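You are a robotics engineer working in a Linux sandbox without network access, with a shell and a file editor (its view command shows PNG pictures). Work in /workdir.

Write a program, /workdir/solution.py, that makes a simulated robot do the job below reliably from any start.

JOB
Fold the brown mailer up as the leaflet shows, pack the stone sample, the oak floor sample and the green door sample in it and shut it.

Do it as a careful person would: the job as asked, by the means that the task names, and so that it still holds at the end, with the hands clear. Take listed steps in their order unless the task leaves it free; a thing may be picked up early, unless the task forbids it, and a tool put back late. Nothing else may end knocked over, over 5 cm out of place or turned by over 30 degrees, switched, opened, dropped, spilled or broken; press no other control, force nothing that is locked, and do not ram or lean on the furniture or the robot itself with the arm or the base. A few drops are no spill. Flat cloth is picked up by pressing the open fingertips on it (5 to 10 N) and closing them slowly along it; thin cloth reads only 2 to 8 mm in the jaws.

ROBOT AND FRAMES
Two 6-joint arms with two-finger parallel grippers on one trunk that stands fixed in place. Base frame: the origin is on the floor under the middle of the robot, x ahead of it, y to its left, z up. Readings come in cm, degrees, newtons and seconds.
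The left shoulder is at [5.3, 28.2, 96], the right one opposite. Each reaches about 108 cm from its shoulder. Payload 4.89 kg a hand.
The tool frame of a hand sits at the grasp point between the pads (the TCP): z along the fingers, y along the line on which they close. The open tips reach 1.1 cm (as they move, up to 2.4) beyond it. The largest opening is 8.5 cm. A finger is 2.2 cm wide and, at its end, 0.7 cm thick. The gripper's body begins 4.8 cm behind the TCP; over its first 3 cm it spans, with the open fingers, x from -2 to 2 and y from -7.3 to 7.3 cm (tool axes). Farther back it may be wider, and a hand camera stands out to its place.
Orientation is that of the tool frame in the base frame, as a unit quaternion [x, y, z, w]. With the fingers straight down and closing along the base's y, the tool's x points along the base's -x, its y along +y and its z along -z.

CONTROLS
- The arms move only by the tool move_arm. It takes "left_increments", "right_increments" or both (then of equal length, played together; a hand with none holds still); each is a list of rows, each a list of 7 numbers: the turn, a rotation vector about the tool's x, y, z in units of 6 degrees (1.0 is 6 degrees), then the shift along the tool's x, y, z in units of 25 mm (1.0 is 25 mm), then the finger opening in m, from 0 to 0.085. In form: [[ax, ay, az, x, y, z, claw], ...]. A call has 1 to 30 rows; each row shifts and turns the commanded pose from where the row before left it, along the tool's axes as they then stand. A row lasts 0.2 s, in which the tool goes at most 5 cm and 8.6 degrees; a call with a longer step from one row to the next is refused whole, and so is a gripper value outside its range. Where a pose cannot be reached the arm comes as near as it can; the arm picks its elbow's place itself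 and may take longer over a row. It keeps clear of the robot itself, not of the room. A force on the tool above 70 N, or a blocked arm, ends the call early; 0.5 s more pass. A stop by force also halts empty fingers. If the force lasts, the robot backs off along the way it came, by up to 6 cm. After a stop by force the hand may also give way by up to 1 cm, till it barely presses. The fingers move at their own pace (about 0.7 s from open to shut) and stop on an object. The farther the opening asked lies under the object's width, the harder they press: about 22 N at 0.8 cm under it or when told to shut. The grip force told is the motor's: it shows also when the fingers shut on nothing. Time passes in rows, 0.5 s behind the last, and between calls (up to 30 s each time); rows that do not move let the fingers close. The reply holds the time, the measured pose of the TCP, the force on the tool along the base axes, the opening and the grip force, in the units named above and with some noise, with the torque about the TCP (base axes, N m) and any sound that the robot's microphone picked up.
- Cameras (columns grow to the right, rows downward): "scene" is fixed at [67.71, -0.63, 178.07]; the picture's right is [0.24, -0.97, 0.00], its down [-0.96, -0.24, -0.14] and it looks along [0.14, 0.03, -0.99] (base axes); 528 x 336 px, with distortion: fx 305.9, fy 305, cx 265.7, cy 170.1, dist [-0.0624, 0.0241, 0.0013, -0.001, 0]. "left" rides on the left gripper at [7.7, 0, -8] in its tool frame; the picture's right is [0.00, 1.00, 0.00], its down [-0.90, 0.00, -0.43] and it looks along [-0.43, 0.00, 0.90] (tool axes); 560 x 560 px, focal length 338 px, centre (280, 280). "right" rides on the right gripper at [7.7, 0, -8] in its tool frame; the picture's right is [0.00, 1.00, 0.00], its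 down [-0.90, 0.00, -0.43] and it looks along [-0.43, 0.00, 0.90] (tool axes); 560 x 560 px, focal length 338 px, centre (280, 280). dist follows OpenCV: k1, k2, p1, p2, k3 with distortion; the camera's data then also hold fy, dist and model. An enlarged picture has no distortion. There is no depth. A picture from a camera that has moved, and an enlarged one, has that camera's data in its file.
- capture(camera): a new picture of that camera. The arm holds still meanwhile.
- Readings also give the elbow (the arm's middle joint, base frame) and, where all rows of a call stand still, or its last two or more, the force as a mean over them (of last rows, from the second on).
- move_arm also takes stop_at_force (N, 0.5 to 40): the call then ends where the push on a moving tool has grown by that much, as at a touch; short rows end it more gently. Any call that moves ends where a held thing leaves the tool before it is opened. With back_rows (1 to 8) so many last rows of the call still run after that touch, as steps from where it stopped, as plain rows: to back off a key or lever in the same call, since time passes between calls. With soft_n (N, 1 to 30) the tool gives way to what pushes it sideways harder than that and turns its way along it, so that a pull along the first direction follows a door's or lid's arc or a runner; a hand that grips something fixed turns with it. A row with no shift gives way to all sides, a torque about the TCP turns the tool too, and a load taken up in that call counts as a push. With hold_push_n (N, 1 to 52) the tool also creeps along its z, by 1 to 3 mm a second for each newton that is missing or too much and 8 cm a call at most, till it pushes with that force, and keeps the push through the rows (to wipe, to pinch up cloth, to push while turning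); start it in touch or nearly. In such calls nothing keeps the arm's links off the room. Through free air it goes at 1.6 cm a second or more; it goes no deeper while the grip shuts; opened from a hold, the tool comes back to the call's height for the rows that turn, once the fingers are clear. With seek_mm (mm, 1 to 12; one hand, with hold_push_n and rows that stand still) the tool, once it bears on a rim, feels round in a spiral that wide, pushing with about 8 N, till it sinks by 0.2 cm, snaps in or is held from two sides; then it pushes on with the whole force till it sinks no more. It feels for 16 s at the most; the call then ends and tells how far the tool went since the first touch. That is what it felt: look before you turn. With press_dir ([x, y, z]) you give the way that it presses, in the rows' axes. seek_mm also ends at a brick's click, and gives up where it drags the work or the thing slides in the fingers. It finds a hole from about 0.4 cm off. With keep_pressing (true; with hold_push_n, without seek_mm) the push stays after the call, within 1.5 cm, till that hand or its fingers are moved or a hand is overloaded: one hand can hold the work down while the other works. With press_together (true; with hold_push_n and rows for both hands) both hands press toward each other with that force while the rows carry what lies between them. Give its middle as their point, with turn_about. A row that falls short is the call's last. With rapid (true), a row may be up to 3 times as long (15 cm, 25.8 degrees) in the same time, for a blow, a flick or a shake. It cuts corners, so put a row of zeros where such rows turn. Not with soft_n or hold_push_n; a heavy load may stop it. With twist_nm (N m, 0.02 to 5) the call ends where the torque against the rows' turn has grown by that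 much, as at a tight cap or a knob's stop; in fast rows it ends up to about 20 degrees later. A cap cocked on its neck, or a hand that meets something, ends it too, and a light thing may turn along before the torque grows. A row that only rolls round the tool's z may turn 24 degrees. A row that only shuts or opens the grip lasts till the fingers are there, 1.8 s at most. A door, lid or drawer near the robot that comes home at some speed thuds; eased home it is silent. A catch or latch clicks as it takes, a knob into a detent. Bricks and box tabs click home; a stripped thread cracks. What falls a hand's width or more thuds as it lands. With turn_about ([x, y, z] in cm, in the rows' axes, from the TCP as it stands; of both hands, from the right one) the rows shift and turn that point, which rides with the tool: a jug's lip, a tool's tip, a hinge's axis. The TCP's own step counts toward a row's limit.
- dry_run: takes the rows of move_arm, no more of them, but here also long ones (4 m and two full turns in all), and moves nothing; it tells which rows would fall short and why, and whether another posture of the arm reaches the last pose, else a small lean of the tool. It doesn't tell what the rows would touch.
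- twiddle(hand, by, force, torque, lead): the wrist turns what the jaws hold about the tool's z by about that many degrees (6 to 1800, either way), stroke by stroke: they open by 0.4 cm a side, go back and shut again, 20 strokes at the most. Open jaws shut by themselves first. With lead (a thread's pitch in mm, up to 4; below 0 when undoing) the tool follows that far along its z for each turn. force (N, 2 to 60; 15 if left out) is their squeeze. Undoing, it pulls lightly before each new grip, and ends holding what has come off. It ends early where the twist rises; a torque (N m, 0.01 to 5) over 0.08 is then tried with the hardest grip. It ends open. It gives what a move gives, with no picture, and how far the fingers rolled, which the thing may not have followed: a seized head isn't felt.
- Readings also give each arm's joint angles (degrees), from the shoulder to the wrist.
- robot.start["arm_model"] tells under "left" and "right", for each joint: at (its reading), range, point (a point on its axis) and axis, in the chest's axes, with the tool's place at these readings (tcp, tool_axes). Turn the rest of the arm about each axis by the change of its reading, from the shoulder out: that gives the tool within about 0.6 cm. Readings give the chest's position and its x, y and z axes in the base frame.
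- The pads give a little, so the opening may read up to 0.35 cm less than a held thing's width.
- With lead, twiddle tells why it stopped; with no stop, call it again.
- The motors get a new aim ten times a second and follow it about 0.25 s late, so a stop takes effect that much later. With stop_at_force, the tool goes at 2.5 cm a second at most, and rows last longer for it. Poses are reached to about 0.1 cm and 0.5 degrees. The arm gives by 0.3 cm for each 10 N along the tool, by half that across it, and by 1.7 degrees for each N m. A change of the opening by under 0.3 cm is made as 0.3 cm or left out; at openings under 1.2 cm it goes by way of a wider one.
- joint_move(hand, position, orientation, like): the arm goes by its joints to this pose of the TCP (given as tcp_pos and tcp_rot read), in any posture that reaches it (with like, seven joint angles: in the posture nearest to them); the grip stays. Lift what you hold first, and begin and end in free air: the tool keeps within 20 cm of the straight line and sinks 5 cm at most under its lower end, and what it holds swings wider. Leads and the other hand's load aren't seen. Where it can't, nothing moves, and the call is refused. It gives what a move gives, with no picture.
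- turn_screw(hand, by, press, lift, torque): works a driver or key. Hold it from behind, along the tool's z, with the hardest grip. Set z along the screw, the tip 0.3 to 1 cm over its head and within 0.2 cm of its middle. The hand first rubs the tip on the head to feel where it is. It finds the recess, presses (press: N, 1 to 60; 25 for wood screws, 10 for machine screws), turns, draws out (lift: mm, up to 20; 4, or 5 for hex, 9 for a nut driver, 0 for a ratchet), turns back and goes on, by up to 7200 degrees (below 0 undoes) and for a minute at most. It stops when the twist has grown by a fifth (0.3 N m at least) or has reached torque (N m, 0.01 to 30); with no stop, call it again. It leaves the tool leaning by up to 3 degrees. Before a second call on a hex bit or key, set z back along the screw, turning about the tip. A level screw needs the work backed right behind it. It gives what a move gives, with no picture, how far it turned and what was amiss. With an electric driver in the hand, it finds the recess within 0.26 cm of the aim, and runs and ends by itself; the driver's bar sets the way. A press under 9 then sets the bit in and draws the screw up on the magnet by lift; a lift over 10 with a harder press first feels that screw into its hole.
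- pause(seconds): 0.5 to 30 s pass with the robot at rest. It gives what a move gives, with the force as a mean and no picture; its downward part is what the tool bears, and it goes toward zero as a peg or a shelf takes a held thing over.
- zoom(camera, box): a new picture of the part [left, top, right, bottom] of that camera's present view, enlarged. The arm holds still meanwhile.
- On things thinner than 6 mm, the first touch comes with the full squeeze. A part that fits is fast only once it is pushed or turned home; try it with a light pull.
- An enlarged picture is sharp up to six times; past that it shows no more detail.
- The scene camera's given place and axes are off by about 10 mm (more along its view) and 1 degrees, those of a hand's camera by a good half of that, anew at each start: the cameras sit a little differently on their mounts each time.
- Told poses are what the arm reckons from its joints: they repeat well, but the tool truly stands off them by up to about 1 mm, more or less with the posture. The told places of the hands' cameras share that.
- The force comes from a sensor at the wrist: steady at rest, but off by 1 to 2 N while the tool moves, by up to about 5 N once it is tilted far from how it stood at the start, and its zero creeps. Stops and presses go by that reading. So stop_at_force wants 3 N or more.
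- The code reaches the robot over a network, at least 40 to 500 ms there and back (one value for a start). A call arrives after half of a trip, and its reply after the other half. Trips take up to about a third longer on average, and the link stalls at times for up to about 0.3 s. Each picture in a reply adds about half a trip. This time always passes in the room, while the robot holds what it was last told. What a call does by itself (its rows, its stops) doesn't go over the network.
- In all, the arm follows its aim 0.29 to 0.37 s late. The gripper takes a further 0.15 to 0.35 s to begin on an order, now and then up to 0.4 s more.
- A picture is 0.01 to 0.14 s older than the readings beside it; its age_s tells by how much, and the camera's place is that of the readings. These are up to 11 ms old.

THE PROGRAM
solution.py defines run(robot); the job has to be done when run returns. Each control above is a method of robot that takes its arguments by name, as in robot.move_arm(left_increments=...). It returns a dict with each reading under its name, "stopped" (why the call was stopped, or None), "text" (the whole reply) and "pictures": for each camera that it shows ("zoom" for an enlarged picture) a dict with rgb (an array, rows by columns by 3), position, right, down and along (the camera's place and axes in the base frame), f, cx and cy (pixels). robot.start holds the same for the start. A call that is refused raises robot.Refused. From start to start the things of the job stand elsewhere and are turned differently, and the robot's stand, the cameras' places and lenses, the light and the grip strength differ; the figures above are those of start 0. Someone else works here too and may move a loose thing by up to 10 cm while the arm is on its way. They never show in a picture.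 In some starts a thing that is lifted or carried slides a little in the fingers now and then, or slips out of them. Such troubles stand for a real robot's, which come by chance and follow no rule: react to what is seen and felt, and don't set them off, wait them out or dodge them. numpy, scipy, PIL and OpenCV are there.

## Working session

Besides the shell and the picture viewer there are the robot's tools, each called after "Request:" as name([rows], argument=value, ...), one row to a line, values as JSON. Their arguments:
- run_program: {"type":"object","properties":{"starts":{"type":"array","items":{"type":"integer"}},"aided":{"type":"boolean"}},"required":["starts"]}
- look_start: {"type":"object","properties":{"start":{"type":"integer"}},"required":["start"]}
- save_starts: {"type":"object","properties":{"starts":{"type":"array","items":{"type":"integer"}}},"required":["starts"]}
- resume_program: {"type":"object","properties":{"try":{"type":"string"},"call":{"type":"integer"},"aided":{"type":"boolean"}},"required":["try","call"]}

Start 0 reads:
clock: 0.0
left_tcp_pos: [54.95, 26.25, 107.27]
left_tcp_rot: [0.0, 1.0, 0.0, 0.0]
left_wrist_force: [0.0, 0.0, 0.0]
left_torque: [0.0, 0.0, 0.0]
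left_gripper_width: 8.52
left_finger_force: 0.1
left_joint angles: [2.7, 1.4, 0.0, 98.9, 100.3, 90.0, 2.7]
left_elbow: [6.99, 41.2, 138.51]
right_tcp_pos: [55.15, -26.0, 97.15]
right_tcp_rot: [0.0, 1.0, -0.001, 0.0]
right_wrist_force: [0.0, 0.0, 0.0]
right_torque: [0.0, 0.0, 0.0]
right_gripper_width: 8.52
right_finger_force: 0.1
right_joint angles: [3.1, 6.1, 0.0, 109.4, 115.5, 90.1, 3.0]
right_elbow: [10.5, -41.09, 138.29]
chest position: [0.02, -0.0, 96.0]
chest axes: [[1.0, -0.0002, 0.0], [0.0002, 1.0, 0.0], [0.0, 0.0, 1.0]]
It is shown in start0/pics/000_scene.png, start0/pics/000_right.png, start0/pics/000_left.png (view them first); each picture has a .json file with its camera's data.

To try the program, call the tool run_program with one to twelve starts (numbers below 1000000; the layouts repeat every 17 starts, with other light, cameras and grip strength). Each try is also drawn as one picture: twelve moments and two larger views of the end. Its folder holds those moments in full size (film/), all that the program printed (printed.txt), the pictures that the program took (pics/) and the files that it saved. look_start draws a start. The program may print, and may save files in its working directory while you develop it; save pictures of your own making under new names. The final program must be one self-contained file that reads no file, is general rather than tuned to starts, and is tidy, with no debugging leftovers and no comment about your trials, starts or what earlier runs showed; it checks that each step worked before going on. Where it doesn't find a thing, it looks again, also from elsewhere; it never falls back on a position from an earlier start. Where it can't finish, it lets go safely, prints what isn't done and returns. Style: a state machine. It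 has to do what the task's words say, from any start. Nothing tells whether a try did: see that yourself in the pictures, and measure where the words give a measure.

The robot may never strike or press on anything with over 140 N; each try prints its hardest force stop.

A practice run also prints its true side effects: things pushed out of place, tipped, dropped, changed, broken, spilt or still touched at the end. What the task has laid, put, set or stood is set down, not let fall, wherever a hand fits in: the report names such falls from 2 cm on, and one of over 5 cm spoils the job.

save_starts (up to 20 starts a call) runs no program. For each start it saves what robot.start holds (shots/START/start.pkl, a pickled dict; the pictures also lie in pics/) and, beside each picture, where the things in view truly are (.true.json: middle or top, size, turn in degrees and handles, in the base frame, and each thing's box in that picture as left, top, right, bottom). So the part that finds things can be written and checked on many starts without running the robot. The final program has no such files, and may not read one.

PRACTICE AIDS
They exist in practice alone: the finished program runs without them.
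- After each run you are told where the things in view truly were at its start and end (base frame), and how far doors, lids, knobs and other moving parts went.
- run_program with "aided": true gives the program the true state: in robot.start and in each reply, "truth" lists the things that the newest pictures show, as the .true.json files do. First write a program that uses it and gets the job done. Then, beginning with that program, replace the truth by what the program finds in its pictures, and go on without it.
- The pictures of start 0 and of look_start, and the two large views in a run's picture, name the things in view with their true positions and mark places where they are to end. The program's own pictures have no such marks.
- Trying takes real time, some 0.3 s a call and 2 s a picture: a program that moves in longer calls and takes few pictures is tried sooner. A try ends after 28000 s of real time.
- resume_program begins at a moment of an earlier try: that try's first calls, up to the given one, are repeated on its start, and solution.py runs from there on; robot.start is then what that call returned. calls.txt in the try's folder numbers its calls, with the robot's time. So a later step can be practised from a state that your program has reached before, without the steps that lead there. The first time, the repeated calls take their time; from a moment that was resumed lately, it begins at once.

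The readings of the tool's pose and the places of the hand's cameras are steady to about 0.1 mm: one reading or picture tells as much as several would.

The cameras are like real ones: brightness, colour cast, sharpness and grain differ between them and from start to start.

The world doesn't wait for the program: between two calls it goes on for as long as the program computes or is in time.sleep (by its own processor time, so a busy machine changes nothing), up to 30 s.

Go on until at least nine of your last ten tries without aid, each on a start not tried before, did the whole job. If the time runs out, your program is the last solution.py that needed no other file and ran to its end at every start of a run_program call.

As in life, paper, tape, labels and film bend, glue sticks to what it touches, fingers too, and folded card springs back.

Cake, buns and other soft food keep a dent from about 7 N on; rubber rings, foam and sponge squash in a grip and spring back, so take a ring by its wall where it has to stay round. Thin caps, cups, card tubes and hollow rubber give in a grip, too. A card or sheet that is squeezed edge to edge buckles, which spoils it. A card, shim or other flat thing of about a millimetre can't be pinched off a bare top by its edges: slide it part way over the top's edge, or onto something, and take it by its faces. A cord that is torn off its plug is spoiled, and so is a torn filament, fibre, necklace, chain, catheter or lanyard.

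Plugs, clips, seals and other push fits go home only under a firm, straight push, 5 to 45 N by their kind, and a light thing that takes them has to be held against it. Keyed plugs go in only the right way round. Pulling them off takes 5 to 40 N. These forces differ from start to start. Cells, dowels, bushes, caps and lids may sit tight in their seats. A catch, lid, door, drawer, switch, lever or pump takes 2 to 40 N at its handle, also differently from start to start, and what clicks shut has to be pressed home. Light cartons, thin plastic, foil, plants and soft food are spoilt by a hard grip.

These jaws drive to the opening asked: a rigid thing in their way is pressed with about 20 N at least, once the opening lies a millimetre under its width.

```bash
cd /workdir; ls -laR . | head -50; cat start0/pics/*.json; nproc; free -g; python3 -c "import cv2, scipy, numpy; print(cv2.__version__, scipy.__version__, numpy.__version__)"
```

```text
.:
total 16
drwxr-xr-x  4 agent agent 4096 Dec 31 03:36 .
drwxr-xr-x 22 root  root  4096 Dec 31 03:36 ..
drwxr-xr-x  2 agent agent 4096 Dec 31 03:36 pics
drwxr-xr-x  3 agent agent 4096 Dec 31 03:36 start0

./pics:
total 8
drwxr-xr-x 2 agent agent 4096 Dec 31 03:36 .
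drwxr-xr-x 4 agent agent 4096 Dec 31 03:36 ..

./start0:
total 12
drwxr-xr-x 3 agent agent 4096 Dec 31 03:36 .
drwxr-xr-x 4 agent agent 4096 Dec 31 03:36 ..
drwxr-xr-x 2 agent agent 4096 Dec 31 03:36 pics

./start0/pics:
total 1000
drwxr-xr-x 2 agent agent   4096 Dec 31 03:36 .
drwxr-xr-x 3 agent agent   4096 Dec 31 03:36 ..
-rw-r--r-- 1 agent agent    195 Jan  1  1970 000_left.json
-rw-r--r-- 1 agent agent 369460 Jan  1  1970 000_left.png
-rw-r--r-- 1 agent agent    196 Jan  1  1970 000_right.json
-rw-r--r-- 1 agent agent 379609 Jan  1  1970 000_right.png
-rw-r--r-- 1 agent agent    269 Jan  1  1970 000_scene.json
-rw-r--r-- 1 agent agent 245917 Jan  1  1970 000_scene.png
{"position": [47.19, 26.14, 115.36], "right": [-0.0006, 1.0, -0.0004], "down": [0.9022, 0.0007, 0.4314], "along": [0.4314, -0.0001, -0.9022], "f": 338.5, "cx": 280.0, "cy": 280.0, "age_s": 0.019}{"position": [47.47, -26.09, 105.19], "right": [-0.0011, 1.0, -0.0009], "down": [0.9025, 0.0014, 0.4306], "along": [0.4306, -0.0004, -0.9025], "f": 338.5, "cx": 280.0, "cy": 280.0, "age_s": 0.043}{"position": [67.71, -0.63, 178.07], "right": [0.244, -0.9698, 0.0], "down": [-0.9601, -0.2416, -0.1412], "along": [0.137, 0.0345, -0.99], "f": 305.9, "cx": 265.7, "cy": 170.1, "fy": 305.0, "dist": [-0.0624, 0.0241, 0.0013, -0.001, 0], "model": "radial", "age_s": 0.05}2
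               total        used        free      shared  buff/cache   available
Mem:               3           0           3           0           0           3
Swap:              0           0           0
4.12.0 1.16.1 2.3.5
```

View /workdir/start0/pics/000_scene.png

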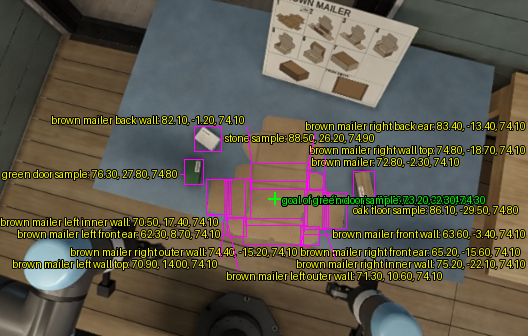

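View /workdir/start0/pics/000_right.png

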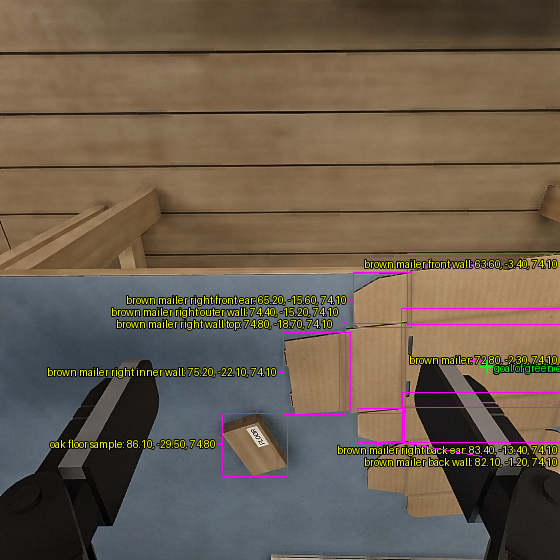

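View /workdir/start0/pics/000_left.png

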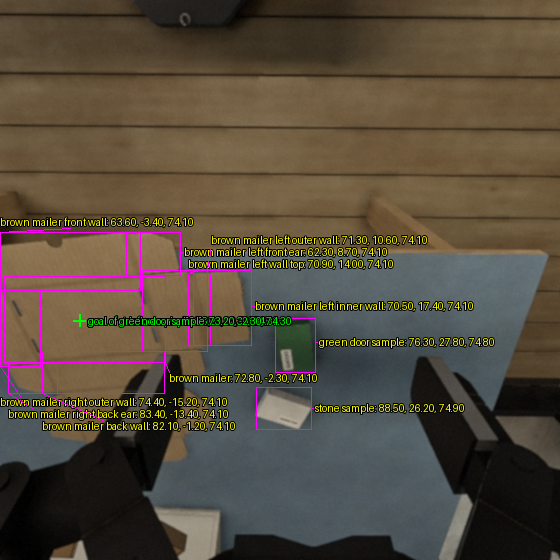

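Request:
save_starts(starts=[0,1,2,3,4,5,6,7,8,9,10,11,12,13,14,15,16])

```text
shots/0: start.pkl, pics/000_scene.true.json, pics/000_right.true.json, pics/000_left.true.json
shots/1: start.pkl, pics/000_scene.true.json, pics/000_right.true.json, pics/000_left.true.json
shots/2: start.pkl, pics/000_scene.true.json, pics/000_right.true.json, pics/000_left.true.json
shots/3: start.pkl, pics/000_scene.true.json, pics/000_right.true.json, pics/000_left.true.json
shots/4: start.pkl, pics/000_scene.true.json, pics/000_right.true.json, pics/000_left.true.json
shots/5: start.pkl, pics/000_scene.true.json, pics/000_right.true.json, pics/000_left.true.json
shots/6: start.pkl, pics/000_scene.true.json, pics/000_right.true.json, pics/000_left.true.json
shots/7: start.pkl, pics/000_scene.true.json, pics/000_right.true.json, pics/000_left.true.json
shots/8: start.pkl, pics/000_scene.true.json, pics/000_right.true.json, pics/000_left.true.json
shots/9: start.pkl, pics/000_scene.true.json, pics/000_right.true.json, pics/000_left.true.json
shots/10: start.pkl, pics/000_scene.true.json, pics/000_right.true.json, pics/000_left.true.json
shots/11: start.pkl, pics/000_scene.true.json, pics/000_right.true.json, pics/000_left.true.json
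shots/12: start.pkl, pics/000_scene.true.json, pics/000_right.true.json, pics/000_left.true.json
shots/13: start.pkl, pics/000_scene.true.json, pics/000_right.true.json, pics/000_left.true.json
shots/14: start.pkl, pics/000_scene.true.json, pics/000_right.true.json, pics/000_left.true.json
shots/15: start.pkl, pics/000_scene.true.json, pics/000_right.true.json, pics/000_left.true.json
shots/16: start.pkl, pics/000_scene.true.json, pics/000_right.true.json, pics/000_left.true.json
```

```bash
cd /workdir; ls shots/0 shots/0/pics; cat shots/0/pics/000_scene.true.json; python3 -c "
import pickle
d=pickle.load(open('shots/0/start.pkl','rb'))
for k,v in d.items():
    if k=='pictures':
        for c,p in v.items(): print(c,{a:(b.shape if hasattr(b,'shape') else b) for a,b in p.items()})
    else: print(k,v)
"
```

```text
shots/0:
pics
start.pkl

shots/0/pics:
000_left.json
000_left.png
000_left.true.json
000_right.json
000_right.png
000_right.true.json
000_scene.json
000_scene.png
000_scene.true.json
{"time_s": 0.0, "things": [{"name": "brown mailer", "centre": [72.8, -2.3, 74.1], "size": [19.6, 12.3, 0.3], "yaw": -83.0, "tilt": 0, "foot_top_z": [74.0, 74.3], "box": [245, 181, 307, 225]}, {"name": "stone sample", "centre": [88.5, 26.2, 74.9], "size": [7.5, 5.0, 1.8], "yaw": 67.0, "tilt": 0, "foot_top_z": [74.0, 75.8], "box": [194, 126, 221, 151]}, {"name": "brown mailer inside", "top": [73.2, -2.3, 74.3], "size": [15.2, 9.6], "yaw": -83.0}, {"name": "oak floor sample", "centre": [86.1, -29.5, 74.8], "size": [9.0, 5.0, 1.6], "yaw": -157.0, "tilt": 0, "foot_top_z": [74.0, 75.6], "box": [353, 171, 374, 199]}, {"name": "green door sample", "centre": [76.3, 27.8, 74.8], "size": [8.0, 5.0, 1.6], "yaw": 8.0, "tilt": 0, "foot_top_z": [74.0, 75.6], "box": [184, 159, 203, 184]}, {"name":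 "brown mailer right front ear", "centre": [65.2, -15.6, 74.1], "handles": [[65.8, -17.7, 74.1]], "moves": "turns", "axis": [-0.99, -0.12, 0.0], "pivot": [64.6, -12.9, 74.1], "now": -0.0, "shut_open": [90.0, 0.0], "box": [300, 226, 319, 245]}, {"name": "brown mailer right inner wall", "centre": [75.2, -22.1, 74.1], "handles": [[75.5, -24.4, 74.1]], "moves": "turns", "axis": [-0.99, -0.12, 0.0], "pivot": [74.8, -19.0, 74.1], "now": 0.0, "shut_open": [90.0, 0.0], "box": [324, 192, 346, 228]}, {"name": "brown mailer right wall top", "centre": [74.8, -18.7, 74.1], "moves": "turns", "axis": [-0.99, -0.12, 0.0], "pivot": [74.7, -18.4, 74.1], "now": 0.0, "shut_open": [90.0, 0.0], "box": [322, 192, 328, 228]}, {"name": "brown mailer right outer wall", "centre": [74.4, -15.2, 74.1], "moves": "turns", "axis": [-0.99, -0.12, 0.0], "pivot": [74.0, -12.1, 74.1], "now": 0.0, "shut_open": [90.0, 0.0], "box": [304, 189, 326, 229]}, {"name": "brown mailer front wall", "centre": [63.6, -3.4, 74.1], "moves": "turns", "axis": [-0.12, 0.99, 0.0], "pivot": [66.7, -3.1, 74.1], "now": 0.0, "shut_open": [90.0, 0.0], "box": [243, 218, 303, 244]}, {"name": "brown mailer left inner wall", "centre": [70.5, 17.4, 74.1], "handles": [[70.2, 19.7, 74.1]], "moves": "turns", "axis": [0.99, 0.12, 0.0], "pivot": [70.9, 14.4, 74.1], "now": 0.0, "shut_open": [90.0, 0.0], "box": [206, 179, 229, 214]}, {"name": "brown mailer left front ear", "centre": [62.3, 8.7, 74.1], "handles": [[62.4, 11.0, 74.1]], "moves": "turns", "axis": [0.99, 0.12, 0.0], "pivot": [62.4, 6.0, 74.1], "now": -0.0, "shut_open": [90.0, 0.0], "box": [227, 217, 246, 236]}, {"name": "brown mailer right back ear", "centre": [83.4, -13.4, 74.1], "handles": [[83.3, -15.6, 74.1]], "moves": "turns", "axis": [-0.99, -0.12, 0.0], "pivot": [83.3, -10.7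, 74.1], "now": 0.0, "shut_open": [90.0, 0.0], "box": [306, 172, 324, 190]}, {"name": "brown mailer left wall top", "centre": [70.9, 14.0, 74.1], "moves": "turns", "axis": [0.99, 0.12, 0.0], "pivot": [70.9, 13.7, 74.1], "now": 0.0, "shut_open": [90.0, 0.0], "box": [224, 180, 231, 214]}, {"name": "brown mailer left outer wall", "centre": [71.3, 10.6, 74.1], "moves": "turns", "axis": [0.99, 0.12, 0.0], "pivot": [71.7, 7.4, 74.1], "now": 0.0, "shut_open": [90.0, 0.0], "box": [226, 179, 250, 218]}, {"name": "brown mailer back wall", "centre": [82.1, -1.2, 74.1], "moves": "turns", "axis": [0.12, -0.99, 0.0], "pivot": [78.9, -1.6, 74.1], "now": -0.0, "shut_open": [90.0, 0.0], "box": [251, 163, 309, 189]}]}stopped None
text clock: 0.0
left_tcp_pos: [54.95, 26.25, 107.27]
left_tcp_rot: [0.0, 1.0, 0.0, 0.0]
left_wrist_force: [0.0, 0.0, 0.0]
left_torque: [0.0, 0.0, 0.0]
left_gripper_width: 8.52
left_finger_force: 0.1
left_joint angles: [2.7, 1.4, 0.0, 98.9, 100.3, 90.0, 2.7]
left_elbow: [6.99, 41.2, 138.51]
right_tcp_pos: [55.15, -26.0, 97.15]
right_tcp_rot: [0.0, 1.0, -0.001, 0.0]
right_wrist_force: [0.0, 0.0, 0.0]
right_torque: [0.0, 0.0, 0.0]
right_gripper_width: 8.52
right_finger_force: 0.1
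right_joint angles: [3.1, 6.1, 0.0, 109.4, 115.5, 90.1, 3.0]
right_elbow: [10.5, -41.09, 138.29]
chest position: [0.02, -0.0, 96.0]
chest axes: [[1.0, -0.0002, 0.0], [0.0002, 1.0, 0.0], [0.0, 0.0, 1.0]]
clock 0.0
left_tcp_pos [54.95, 26.25, 107.27]
left_tcp_rot [0.0, 1.0, 0.0, 0.0]
left_wrist_force [0.0, 0.0, 0.0]
left_torque [0.0, 0.0, 0.0]
left_gripper_width 8.52
left_finger_force 0.1
left_joint angles [2.7, 1.4, 0.0, 98.9, 100.3, 90.0, 2.7]
left_elbow [6.99, 41.2, 138.51]
right_tcp_pos [55.15, -26.0, 97.15]
right_tcp_rot [0.0, 1.0, -0.001, 0.0]
right_wrist_force [0.0, 0.0, 0.0]
right_torque [0.0, 0.0, 0.0]
right_gripper_width 8.52
right_finger_force 0.1
right_joint angles [3.1, 6.1, 0.0, 109.4, 115.5, 90.1, 3.0]
right_elbow [10.5, -41.09, 138.29]
chest position [0.02, -0.0, 96.0]
chest axes [[1.0, -0.0002, 0.0], [0.0002, 1.0, 0.0], [0.0, 0.0, 1.0]]
scene {'position': (3,), 'right': (3,), 'down': (3,), 'along': (3,), 'f': 305.9, 'cx': 265.7, 'cy': 170.1, 'fy': 305.0, 'dist': (5,), 'model': 'radial', 'age_s': 0.05, 'rgb': (336, 528, 3)}
right {'position': (3,), 'right': (3,), 'down': (3,), 'along': (3,), 'f': 338.5, 'cx': 280.0, 'cy': 280.0, 'age_s': 0.043, 'rgb': (560, 560, 3)}
left {'position': (3,), 'right': (3,), 'down': (3,), 'along': (3,), 'f': 338.5, 'cx': 280.0, 'cy': 280.0, 'age_s': 0.019, 'rgb': (560, 560, 3)}
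arm_model {'left': {'at': [2.71, 1.43, 0.0, 98.88, 100.34, 89.96, 2.71], 'range': [[-170.0, 170.0], [-95.0, 112.0], [0.0, 0.0], [2.0, 164.0], [-66.0, 273.0], [-170.0, 170.0], [-175.0, 175.0]], 'point': [[6.0, 42.0, 0.0], [5.35, 28.22, 0.0], [5.35, 28.22, 0.0], [7.02, 41.25, 42.49], [45.55, 39.42, 35.47], [44.95, 26.74, 35.47], [54.94, 26.26, 25.48]], 'axis': [[0.0, 0.0, -1.0], [0.0473, 0.9989, 0.0], [0.0, 0.0, 0.0], [0.0473, 0.9989, 0.0], [-0.0473, -0.9989, 0.0], [0.9989, -0.0473, 0.0005], [-0.0005, 0.0007, 1.0]], 'slides': [False, False, False, False, False, False, False], 'tcp': [54.95, 26.25, 11.28], 'tool_axes': [[-1.0, 0.0, -0.0005], [0.0, 1.0, -0.0007], [0.0005, -0.0007, -1.0]]}, 'right': {'at': [3.05, 6.14, 0.0, 109.36, 115.48, 90.06, 3.02], 'range': [[-170.0, 170.0], [-95.0, 112.0], [0.0, 0.0], [2.0, 164.0], [-66.0, 273.0], [-170.0, 170.0], [-175.0, 175.0]], 'point': [[6.0, -42.0, 0.0], [5.27, -28.22, 0.0], [5.27, -28.22, 0.0], [10.5, -41.06, 42.26], [45.83, -39.18, 25.38], [45.16, -26.49, 25.38], [55.14, -25.97, 15.38]], 'axis': [[0.0, 0.0, 1.0], [-0.0532, 0.9986, 0.0], [0.0, 0.0, 0.0], [-0.0532, 0.9986, 0.0], [0.0532, -0.9986, 0.0], [-0.9986, -0.0532, 0.0004], [-0.0004, -0.001, -1.0]], 'slides': [False, False, False, False, False, False, False], 'tcp': [55.14, -25.99, 1.17], 'tool_axes': [[-1.0, -0.0005, 0.0004], [-0.0005, 1.0, -0.001], [-0.0004, -0.001, -1.0]]}}
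```

```bash
cd /workdir; python3 -c "
import pickle,cv2,numpy as np
ims=[]
for i in range(17):
    d=pickle.load(open(f'shots/{i}/start.pkl','rb'))
    im=d['pictures']['scene']['rgb'][:,:,::-1].copy()
    cv2.putText(im,str(i),(5,25),0,0.9,(0,255,255),2)
    ims.append(im)
ims.append(ims[0]*0)
print([i.shape for i in ims])
ims=[cv2.resize(i,(528,336)) for i in ims]
cv2.imwrite('/tmp/a.png',np.vstack([np.hstack(ims[r*3:r*3+3]) for r in range(3)]))
cv2.imwrite('/tmp/b.png',np.vstack([np.hstack(ims[r*3:r*3+3]) for r in range(3,6)]))
"
```

```text
[(336, 528, 3), (336, 528, 3), (336, 528, 3), (336, 528, 3), (336, 528, 3), (336, 528, 3), (336, 528, 3), (336, 528, 3), (336, 528, 3), (336, 528, 3), (336, 528, 3), (336, 528, 3), (336, 528, 3), (336, 528, 3), (336, 528, 3), (336, 528, 3), (336, 528, 3), (336, 528, 3)]
```

View /tmp/a.png

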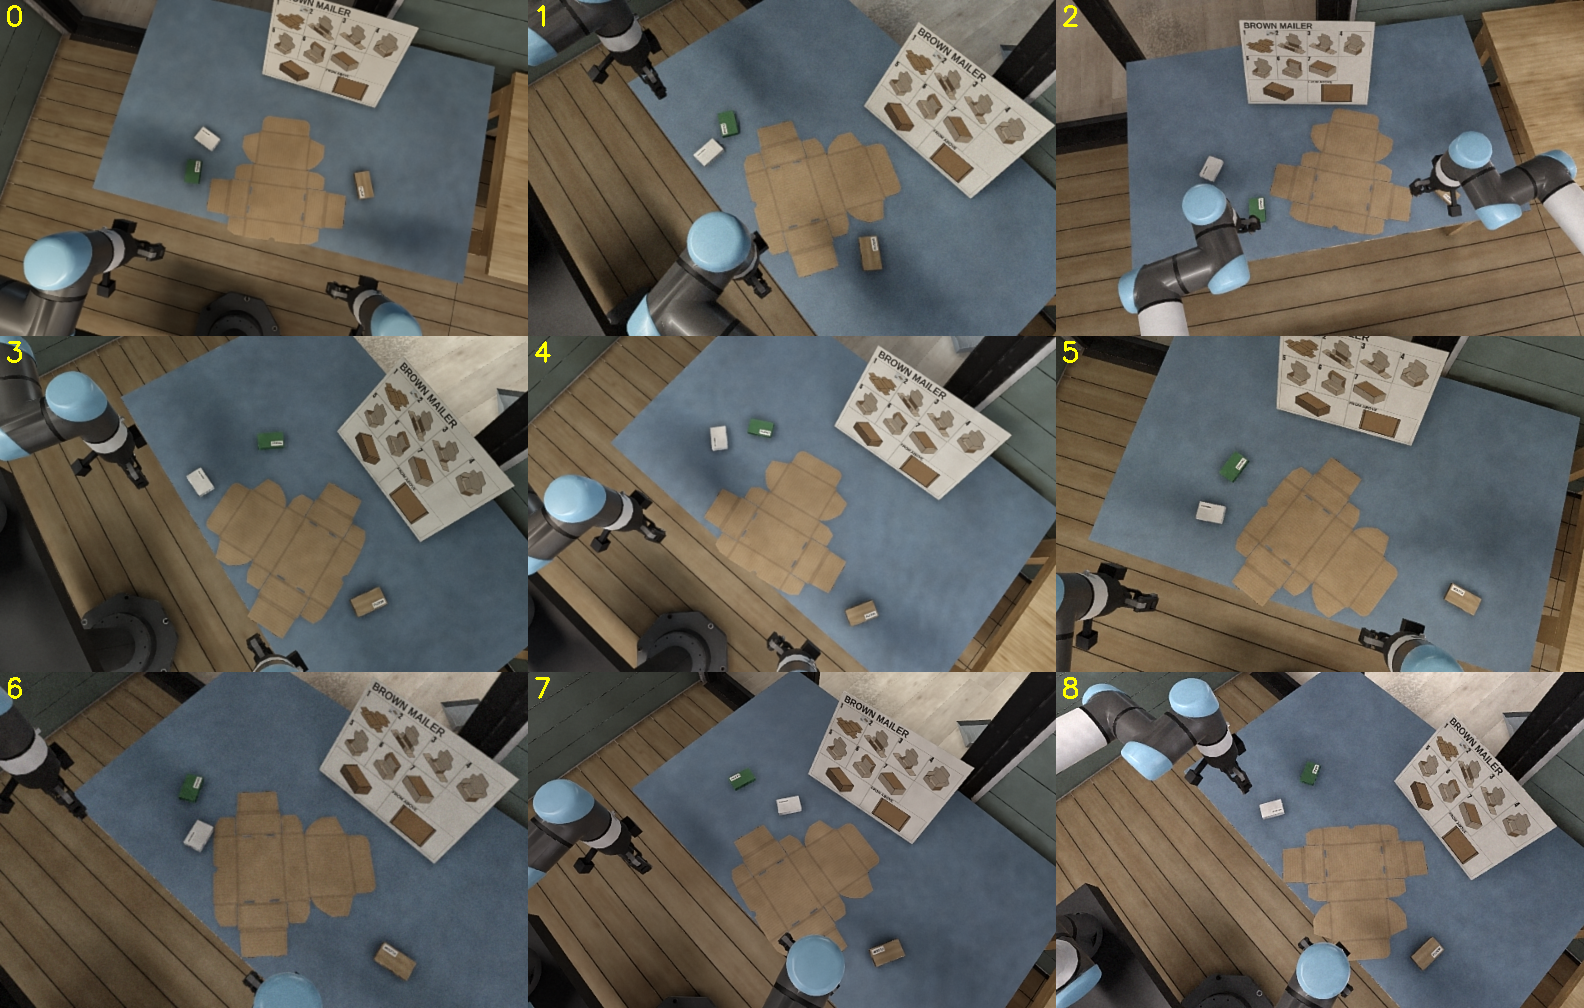

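View /tmp/b.png

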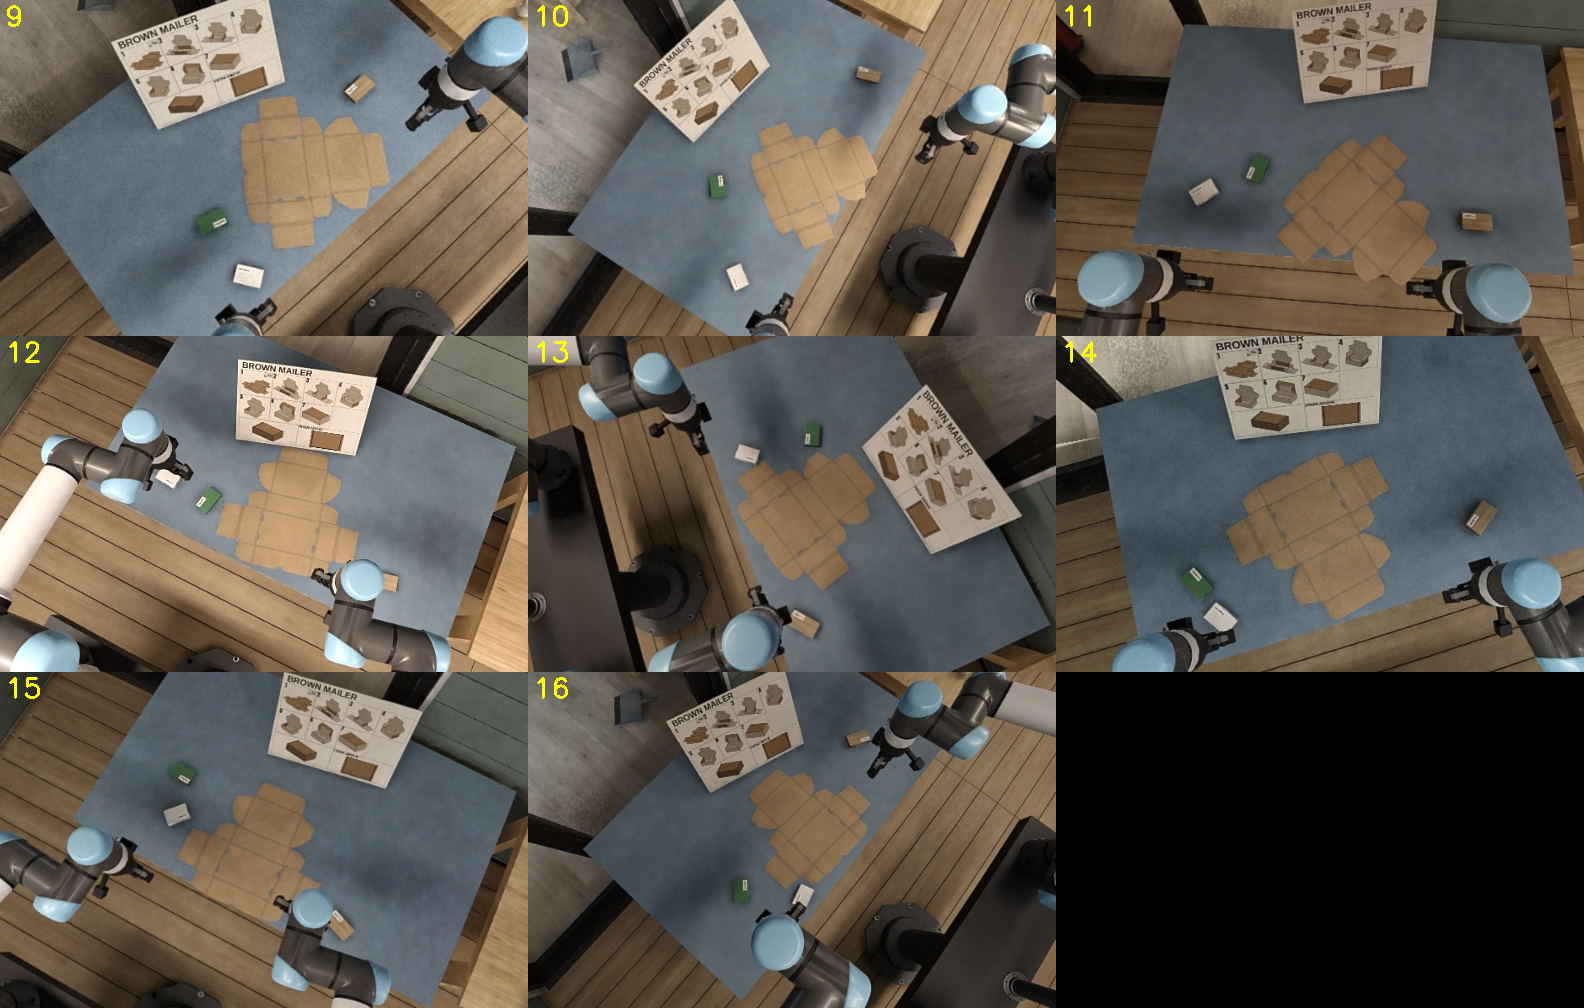

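```bash
cd /workdir; python3 -c "
import json,pickle
for i in range(17):
    T={}
    for c in ['scene','left','right']:
        for t in json.load(open(f'shots/{i}/pics/000_{c}.true.json'))['things']: T[t['name']]=t
    d=pickle.load(open(f'shots/{i}/start.pkl','rb'))
    print(i,[(n[:5],T[n]['centre'],T[n]['yaw'],T[n]['size']) for n in ['brown mailer','stone sample','oak floor sample','green door sample'] if n in T])
    print('    ',d['chest position'],d['left_tcp_pos'],d['right_tcp_pos'],d['pictures']['scene']['position'], len(T))
    if i==0: names=set(T)
    else: 
        if set(T)-names: print(set(T)-names); names|=set(T)
"
cat > solution.py <<'E'
import numpy as np, pickle
from PIL import Image
def run(robot):
    print([m for m in dir(robot) if not m.startswith('_')])
    r=robot.zoom(camera='scene',box=[255,0,425,110])
    print(r['text'])
    r=robot.zoom(camera='scene',box=[265,0,345,55])
    r=robot.zoom(camera='scene',box=[335,10,420,65])
    r=robot.zoom(camera='scene',box=[260,45,345,100])
    r=robot.zoom(camera='scene',box=[190,105,360,255])
    print({k:v for k,v in r['pictures']['zoom'].items() if k!='rgb'}, r['pictures']['zoom']['rgb'].shape)
    print(robot.start.get('truth'))
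E
```

```text
0 [('brown', [72.8, -2.3, 74.1], -83.0, [19.6, 12.3, 0.3]), ('stone', [88.5, 26.2, 74.9], 67.0, [7.5, 5.0, 1.8]), ('oak f', [86.1, -29.5, 74.8], -157.0, [9.0, 5.0, 1.6]), ('green', [76.3, 27.8, 74.8], 8.0, [8.0, 5.0, 1.6])]
     [0.02, -0.0, 96.0] [54.95, 26.25, 107.27] [55.15, -26.0, 97.15] [ 67.71  -0.63 178.07] 16
1 [('brown', [76.2, -2.9, 74.1], -113.0, [19.6, 12.3, 0.3]), ('stone', [63.9, 22.8, 74.9], -173.0, [7.5, 5.0, 1.8]), ('oak f', [81.3, -29.1, 74.8], 57.0, [9.0, 5.0, 1.6]), ('green', [74.0, 27.2, 74.8], -114.0, [8.0, 5.0, 1.6])]
     [-0.0, 0.01, 95.99] [61.18, 30.17, 107.0] [53.92, -15.19, 102.67] [ 56.45 -27.12 178.22] 16
2 [('brown', [74.0, 6.9, 74.1], -111.0, [19.6, 12.3, 0.3]), ('stone', [89.3, 48.1, 74.9], 148.0, [7.5, 5.0, 1.8]), ('oak f', [68.1, -26.8, 74.8], -146.0, [9.0, 5.0, 1.6]), ('green', [72.6, 34.9, 74.8], -4.0, [8.0, 5.0, 1.6])]
     [-0.0, 0.0, 96.01] [59.81, 38.6, 105.6] [62.37, -13.7, 103.39] [ 37.68  21.84 207.81] 16
{'brown mailer right lid wing'}
3 [('brown', [78.9, -15.4, 74.1], 26.0, [19.6, 12.3, 0.3]), ('stone', [64.4, 20.1, 74.9], 92.0, [7.5, 5.0, 1.8]), ('oak f', [85.8, -35.0, 74.8], -10.0, [9.0, 5.0, 1.6]), ('green', [89.7, 20.4, 74.8], -28.0, [8.0, 5.0, 1.6])]
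     [-0.0, 0.02, 96.0] [52.39, 20.07, 102.2] [55.83, -31.95, 103.76] [ 59.82 -22.89 177.55] 16
{'brown mailer left lid wing', 'brown mailer left back ear', 'brown mailer lid', 'brown mailer tuck flap'}
4 [('brown', [73.4, -2.8, 74.1], -80.0, [19.6, 12.3, 0.3]), ('stone', [86.9, 33.2, 74.9], -132.0, [7.5, 5.0, 1.8]), ('oak f', [73.7, -37.6, 74.8], -30.0, [9.0, 5.0, 1.6]), ('green', [98.5, 25.0, 74.8], -62.0, [8.0, 5.0, 1.6])]
     [-0.01, -0.0, 96.01] [56.31, 20.87, 100.73] [56.45, -25.98, 100.31] [ 71.93 -12.03 179.36] 16
5 [('brown', [78.2, 18.2, 74.1], 160.0, [19.6, 12.3, 0.3]), ('stone', [75.3, 43.5, 74.9], 95.0, [7.5, 5.0, 1.8]), ('oak f', [73.2, -31.2, 74.8], 78.0, [9.0, 5.0, 1.6]), ('green', [90.2, 41.8, 74.8], -17.0, [8.0, 5.0, 1.6])]
     [-0.0, 0.01, 96.01] [53.14, 43.15, 104.91] [59.91, -9.94, 105.66] [ 68.08   6.64 183.46] 16
6 [('brown', [77.6, 9.9, 74.1], -136.0, [19.6, 12.3, 0.3]), ('stone', [73.2, 28.3, 74.9], -165.0, [7.5, 5.0, 1.8]), ('oak f', [80.9, -30.9, 74.8], 96.0, [9.0, 5.0, 1.6]), ('green', [82.4, 40.7, 74.8], 27.0, [8.0, 5.0, 1.6])]
     [-0.0, -0.01, 95.98] [54.62, 39.91, 106.29] [53.92, -15.31, 98.29] [ 51.79 -13.76 174.48] 14
7 [('brown', [75.1, 7.2, 74.1], -101.0, [19.6, 12.3, 0.3]), ('stone', [95.7, 27.4, 74.9], 147.0, [7.5, 5.0, 1.8]), ('oak f', [82.5, -25.5, 74.8], 154.0, [9.0, 5.0, 1.6]), ('green', [91.5, 46.0, 74.8], 167.0, [8.0, 5.0, 1.6])]
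     [-0.01, 0.01, 96.0] [52.02, 35.89, 97.7] [63.56, -10.58, 99.03] [ 60.9   -8.41 173.71] 16
8 [('brown', [82.9, 4.2, 74.1], 140.0, [19.6, 12.3, 0.3]), ('stone', [75.4, 36.4, 74.9], -27.0, [7.5, 5.0, 1.8]), ('oak f', [78.4, -30.6, 74.8], -3.0, [9.0, 5.0, 1.6]), ('green', [94.4, 37.8, 74.8], 28.0, [8.0, 5.0, 1.6])]
     [-0.0, -0.01, 96.02] [68.54, 36.27, 103.92] [54.68, -12.41, 98.98] [ 55.94 -12.02 178.47] 16
9 [('brown', [81.7, 1.7, 74.1], 145.0, [19.6, 12.3, 0.3]), ('stone', [65.1, 29.6, 74.9], 36.0, [7.5, 5.0, 1.8]), ('oak f', [85.9, -32.7, 74.8], 92.0, [9.0, 5.0, 1.6]), ('green', [83.4, 27.9, 74.8], -105.0, [8.0, 5.0, 1.6])]
     [-0.01, 0.0, 95.97] [57.61, 34.63, 102.86] [65.65, -23.52, 106.89] [ 62.29  23.29 183.96] 16
10 [('brown', [81.3, 5.4, 74.1], 142.0, [19.6, 12.3, 0.3]), ('stone', [81.6, 43.1, 74.9], 145.0, [7.5, 5.0, 1.8]), ('oak f', [78.1, -46.1, 74.8], 14.0, [9.0, 5.0, 1.6]), ('green', [104.3, 20.6, 74.8], -51.0, [8.0, 5.0, 1.6])]
     [-0.0, -0.01, 96.01] [66.59, 41.95, 106.02] [53.02, -18.26, 103.22] [ 73.42  24.51 188.56] 16
11 [('brown', [86.3, -6.3, 74.1], 139.0, [19.6, 12.3, 0.3]), ('stone', [83.9, 36.3, 74.9], 128.0, [7.5, 5.0, 1.8]), ('oak f', [80.7, -45.6, 74.8], 90.0, [9.0, 5.0, 1.6]), ('green', [92.3, 21.0, 74.8], 166.0, [8.0, 5.0, 1.6])]
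     [-0.0, 0.0, 96.01] [57.91, 27.35, 100.9] [60.04, -25.81, 101.53] [ 58.77  -2.64 178.88] 16
12 [('brown', [72.5, 1.1, 74.1], -77.0, [19.6, 12.3, 0.3]), ('stone', [72.2, 45.8, 74.9], -94.0, [7.5, 5.0, 1.8]), ('oak f', [71.8, -33.2, 74.8], 102.0, [9.0, 5.0, 1.6]), ('green', [70.8, 29.9, 74.8], 170.0, [8.0, 5.0, 1.6])]
     [0.01, 0.02, 96.0] [68.74, 36.15, 103.6] [59.43, -17.04, 106.31] [ 45.73  -4.11 213.29] 16
13 [('brown', [74.1, -3.9, 74.1], -74.0, [19.6, 12.3, 0.3]), ('stone', [68.9, 23.4, 74.9], -40.0, [7.5, 5.0, 1.8]), ('oak f', [65.9, -34.3, 74.8], 129.0, [9.0, 5.0, 1.6]), ('green', [91.9, 21.8, 74.8], -116.0, [8.0, 5.0, 1.6])]
     [0.01, 0.02, 96.0] [58.74, 23.58, 97.35] [60.05, -26.92, 101.73] [ 69.11 -21.69 176.37] 16
14 [('brown', [88.9, 8.2, 74.1], 101.0, [19.6, 12.3, 0.3]), ('stone', [67.0, 38.3, 74.9], 35.0, [7.5, 5.0, 1.8]), ('oak f', [72.9, -37.1, 74.8], 125.0, [9.0, 5.0, 1.6]), ('green', [77.8, 42.3, 74.8], 27.0, [8.0, 5.0, 1.6])]
     [0.01, -0.0, 96.0] [62.43, 36.26, 103.88] [57.29, -19.77, 97.59] [ 63.65  11.4  188.15] 16
15 [('brown', [73.9, 0.6, 74.1], -86.0, [19.6, 12.3, 0.3]), ('stone', [79.5, 30.4, 74.9], -42.0, [7.5, 5.0, 1.8]), ('oak f', [71.9, -32.7, 74.8], 68.0, [9.0, 5.0, 1.6]), ('green', [92.8, 36.1, 74.8], -94.0, [8.0, 5.0, 1.6])]
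     [0.01, -0.0, 96.0] [57.24, 25.12, 102.29] [66.83, -18.7, 100.08] [ 56.74 -10.93 210.03] 16
16 [('brown', [73.0, 0.2, 74.1], -95.0, [19.6, 12.3, 0.3]), ('stone', [63.1, 21.6, 74.9], 104.0, [7.5, 5.0, 1.8]), ('oak f', [85.8, -41.2, 74.8], -120.0, [9.0, 5.0, 1.6]), ('green', [81.0, 33.9, 74.8], -46.0, [8.0, 5.0, 1.6])]
     [-0.01, -0.02, 96.02] [62.34, 32.37, 106.27] [69.95, -21.66, 100.47] [ 62.13  27.89 178.44] 16
```

Request:
run_program(starts=[0], aided=true)

```text
start 0: the program ran to its end; ended at 2 s after 5 calls; force stops 0; side effects: none; picture: runs/002_start0/film.png
truly, at the start (base frame, cm): brown mailer middle [72.8, -2.3, 74.1], turned -83.0 degrees; stone sample middle [88.5, 26.2, 74.9], turned 67.0 degrees; brown mailer inside top [73.2, -2.3, 74.3], turned -83.0 degrees; oak floor sample middle [86.1, -29.5, 74.8], turned -157.0 degrees; green door sample middle [76.3, 27.8, 74.8], turned 8.0 degrees; brown mailer right front ear middle [65.2, -15.6, 74.1], turned to -0.0 degrees (shut 90.0, open 0.0); brown mailer right inner wall middle [75.2, -22.1, 74.1], turned to 0.0 degrees (shut 90.0, open 0.0); brown mailer right wall top middle [74.8, -18.7, 74.1], turned to 0.0 degrees (shut 90.0, open 0.0); brown mailer right outer wall middle [74.4, -15.2, 74.1], turned to 0.0 degrees (shut 90.0, open 0.0); brown mailer front wall middle [63.6, -3.4, 74.1], turned to 0.0 degrees (shut 90.0, open 0.0); brown mailer left inner wall middle [70.5, 17.4, 74.1], turned to 0.0 degrees (shut 90.0, open 0.0); brown mailer left front ear middle [62.3, 8.7, 74.1], turned to -0.0 degrees (shut 90.0, open 0.0); brown mailer right back ear middle [83.4, -13.4, 74.1], turned to 0.0 degrees (shut 90.0, open 0.0); brown mailer left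 wall top middle [70.9, 14.0, 74.1], turned to 0.0 degrees (shut 90.0, open 0.0); brown mailer left outer wall middle [71.3, 10.6, 74.1], turned to 0.0 degrees (shut 90.0, open 0.0); brown mailer back wall middle [82.1, -1.2, 74.1], turned to -0.0 degrees (shut 90.0, open 0.0)
truly, at the end (base frame, cm): brown mailer middle [72.8, -2.3, 74.1], turned -83.0 degrees; stone sample middle [88.5, 26.2, 74.9], turned 67.0 degrees; brown mailer inside top [73.2, -2.3, 74.3], turned -83.0 degrees; oak floor sample middle [86.1, -29.5, 74.8], turned -157.0 degrees; green door sample middle [76.3, 27.8, 74.8], turned 8.0 degrees; brown mailer right front ear middle [65.2, -15.6, 74.1], turned to -0.0 degrees (shut 90.0, open 0.0); brown mailer right inner wall middle [75.2, -22.1, 74.1], turned to 0.0 degrees (shut 90.0, open 0.0); brown mailer right wall top middle [74.8, -18.7, 74.1], turned to 0.0 degrees (shut 90.0, open 0.0); brown mailer right outer wall middle [74.4, -15.2, 74.1], turned to 0.0 degrees (shut 90.0, open 0.0); brown mailer front wall middle [63.6, -3.4, 74.1], turned to 0.0 degrees (shut 90.0, open 0.0); brown mailer left inner wall middle [70.5, 17.4, 74.1], turned to 0.0 degrees (shut 90.0, open 0.0); brown mailer left front ear middle [62.3, 8.7, 74.1], turned to -0.0 degrees (shut 90.0, open 0.0); brown mailer right back ear middle [83.4, -13.4, 74.1], turned to 0.0 degrees (shut 90.0, open 0.0); brown mailer left wall top middle [70.9, 14.0, 74.1], turned to 0.0 degrees (shut 90.0, open 0.0); brown mailer left outer wall middle [71.3, 10.6, 74.1], turned to 0.0 degrees (shut 90.0, open 0.0); brown mailer back wall middle [82.1, -1.2, 74.1], turned to -0.0 degrees (shut 90.0, open 0.0)
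truly, parts that move: brown mailer right front ear turns from 90 (shut) to 0 (open) degrees: -0 at the start, -0 to -0 on the way, -0 at the end; brown mailer right inner wall turns from 90 (shut) to 0 (open) degrees: 0 at the start, 0 to 0 on the way, 0 at the end; brown mailer right wall top turns from 90 (shut) to 0 (open) degrees: 0 at the start, 0 to 0 on the way, 0 at the end; brown mailer right outer wall turns from 90 (shut) to 0 (open) degrees: 0 at the start, 0 to 0 on the way, 0 at the end; brown mailer front wall turns from 90 (shut) to 0 (open) degrees: 0 at the start, 0 to 0 on the way, 0 at the end; brown mailer left inner wall turns from 90 (shut) to 0 (open) degrees: 0 at the start, 0 to 0 on the way, 0 at the end; brown mailer left front ear turns from 90 (shut) to 0 (open) degrees: -0 at the start, -0 to -0 on the way, -0 at the end; brown mailer right back ear turns from 90 (shut) to 0 (open) degrees: 0 at the start, 0 to 0 on the way, 0 at the end
, 9.6], 'yaw': -83.0}, {'name': 'oak floor sample', 'centre': [86.1, -29.5, 74.8], 'size': [9.0, 5.0, 1.6], 'yaw': -157.0, 'tilt': 0, 'foot_top_z': [74.0, 75.6]}, {'name': 'green door sample', 'centre': [76.3, 27.8, 74.8], 'size': [8.0, 5.0, 1.6], 'yaw': 8.0, 'tilt': 0, 'foot_top_z': [74.0, 75.6]}, {'name': 'brown mailer right front ear', 'centre': [65.2, -15.6, 74.1], 'handles': [[65.8, -17.7, 74.1]], 'moves': 'turns', 'axis': [-0.99, -0.12, 0.0], 'pivot': [64.6, -12.9, 74.1], 'now': -0.0, 'shut_open': [90.0, 0.0]}, {'name': 'brown mailer right inner wall', 'centre': [75.2, -22.1, 74.1], 'handles': [[75.5, -24.4, 74.1]], 'moves': 'turns', 'axis': [-0.99, -0.12, 0.0], 'pivot': [74.8, -19.0, 74.1], 'now': 0.0, 'shut_open': [90.0, 0.0]}, {'name': 'brown mailer right wall top', 'centre': [74.8, -18.7, 74.1],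 'moves': 'turns', 'axis': [-0.99, -0.12, 0.0], 'pivot': [74.7, -18.4, 74.1], 'now': 0.0, 'shut_open': [90.0, 0.0]}, {'name': 'brown mailer right outer wall', 'centre': [74.4, -15.2, 74.1], 'moves': 'turns', 'axis': [-0.99, -0.12, 0.0], 'pivot': [74.0, -12.1, 74.1], 'now': 0.0, 'shut_open': [90.0, 0.0]}, {'name': 'brown mailer front wall', 'centre': [63.6, -3.4, 74.1], 'moves': 'turns', 'axis': [-0.12, 0.99, 0.0], 'pivot': [66.7, -3.1, 74.1], 'now': 0.0, 'shut_open': [90.0, 0.0]}, {'name': 'brown mailer left inner wall', 'centre': [70.5, 17.4, 74.1], 'handles': [[70.2, 19.7, 74.1]], 'moves': 'turns', 'axis': [0.99, 0.12, 0.0], 'pivot': [70.9, 14.4, 74.1], 'now': 0.0, 'shut_open': [90.0, 0.0]}, {'name': 'brown mailer left front ear', 'centre': [62.3, 8.7, 74.1], 'handles': [[62.4, 11.0, 74.1]], 'moves': 'turns', 'axis': [0.99, 0.12, 0.0], 'pivot': [62.4, 6.0, 74.1], 'now': -0.0, 'shut_open': [90.0, 0.0]}, {'name': 'brown mailer right back ear', 'centre': [83.4, -13.4, 74.1], 'handles': [[83.3, -15.6, 74.1]], 'moves': 'turns', 'axis': [-0.99, -0.12, 0.0], 'pivot': [83.3, -10.7, 74.1], 'now': 0.0, 'shut_open': [90.0, 0.0]}, {'name': 'brown mailer left wall top', 'centre': [70.9, 14.0, 74.1], 'moves': 'turns', 'axis': [0.99, 0.12, 0.0], 'pivot': [70.9, 13.7, 74.1], 'now': 0.0, 'shut_open': [90.0, 0.0]}, {'name': 'brown mailer left outer wall', 'centre': [71.3, 10.6, 74.1], 'moves': 'turns', 'axis': [0.99, 0.12, 0.0], 'pivot': [71.7, 7.4, 74.1], 'now': 0.0, 'shut_open': [90.0, 0.0]}, {'name': 'brown mailer back wall', 'centre': [82.1, -1.2, 74.1], 'moves': 'turns', 'axis': [0.12, -0.99, 0.0], 'pivot': [78.9, -1.6, 74.1], 'now': -0.0, 'shut_open': [90.0, 0.0]}]
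```

```bash
cd /workdir; ls -R runs/002_start0; head -c 1500 runs/002_start0/printed.txt; cat runs/002_start0/calls.txt
```

```text
runs/002_start0:
calls.txt
film
film.png
pics
printed.txt
solution.py

runs/002_start0/film:
00_0s.png
01_0s.png
02_0s.png
03_0s.png
04_0s.png
05_0s.png
06_2s.png
07_2s.png
08_2s.png
09_2s.png
10_2s.png
11_2s.png

runs/002_start0/pics:
000_left.json
000_left.png
000_right.json
000_right.png
000_scene.json
000_scene.png
001_zoom.json
001_zoom.png
002_zoom.json
002_zoom.png
003_zoom.json
003_zoom.png
004_zoom.json
004_zoom.png
005_zoom.json
005_zoom.png
['Refused', 'start']
2.89 times; it has an f, cx and cy of its own
{'position': array([ 67.71,  -0.63, 178.07]), 'right': array([ 0.244 , -0.9698,  0.    ]), 'down': array([-0.9601, -0.2416, -0.1412]), 'along': array([ 0.137 ,  0.0345, -0.99  ]), 'f': 674.4, 'cx': 242.8, 'cy': 145.3, 'age_s': 0.062} (335, 528, 3)
[{'name': 'brown mailer', 'centre': [72.8, -2.3, 74.1], 'size': [19.6, 12.3, 0.3], 'yaw': -83.0, 'tilt': 0, 'foot_top_z': [74.0, 74.3]}, {'name': 'stone sample', 'centre': [88.5, 26.2, 74.9], 'size': [7.5, 5.0, 1.8], 'yaw': 67.0, 'tilt': 0, 'foot_top_z': [74.0, 75.8]}, {'name': 'brown mailer inside', 'top': [73.2, -2.3, 74.3], 'size': [15.2, 9.6], 'yaw': -83.0}, {'name': 'oak floor sample', 'centre': [86.1, -29.5, 74.8], 'size': [9.0, 5.0, 1.6], 'yaw': -157.0, 'tilt': 0, 'foot_top_z': [74.0, 75.6]}, {'name': 'green door sample', 'centre': [76.3, 27.8, 74.8], 'size': [8.0, 5.0, 1.6], 'yaw': 8.0, 'tilt': 0, 'foot_top_z': [74.0, 75.6]}, {'name': 'brown mailer right front ear', 'centre': [65.2, -15.6, 74.1], 'handles': [[65.8, -17.7, 74.1]], 'moves': 'turns', 'axis': [-0.99, -0.12, 0.0], 'pivot': [64.6, -12.9, 74.1], 'now': -0.0, 'shut_open': [90.0, 0.0]}, {'name': 'brown mailer right inner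 wall', 'centre': [75.2, -22.1, 74.1], 'handles': [[75.5, -24.4, 74.1]], 'moves': 'turns', 'axis': [-0.99, -0.12, 0.0], 'pivot': [74.8, -19.0, 74.1], 'now': 0.0, 'shut_open': [90.0, 0.0]}, {'name': 'brown mailer right wall top', 'centre': [74.8, -18.7, 74.1], 'moves': 'turns', 'axis': 1 0.2 s zoom
2 0.7 s zoom
3 1.2 s zoom
4 1.6 s zoom
5 2.1 s zoom
```

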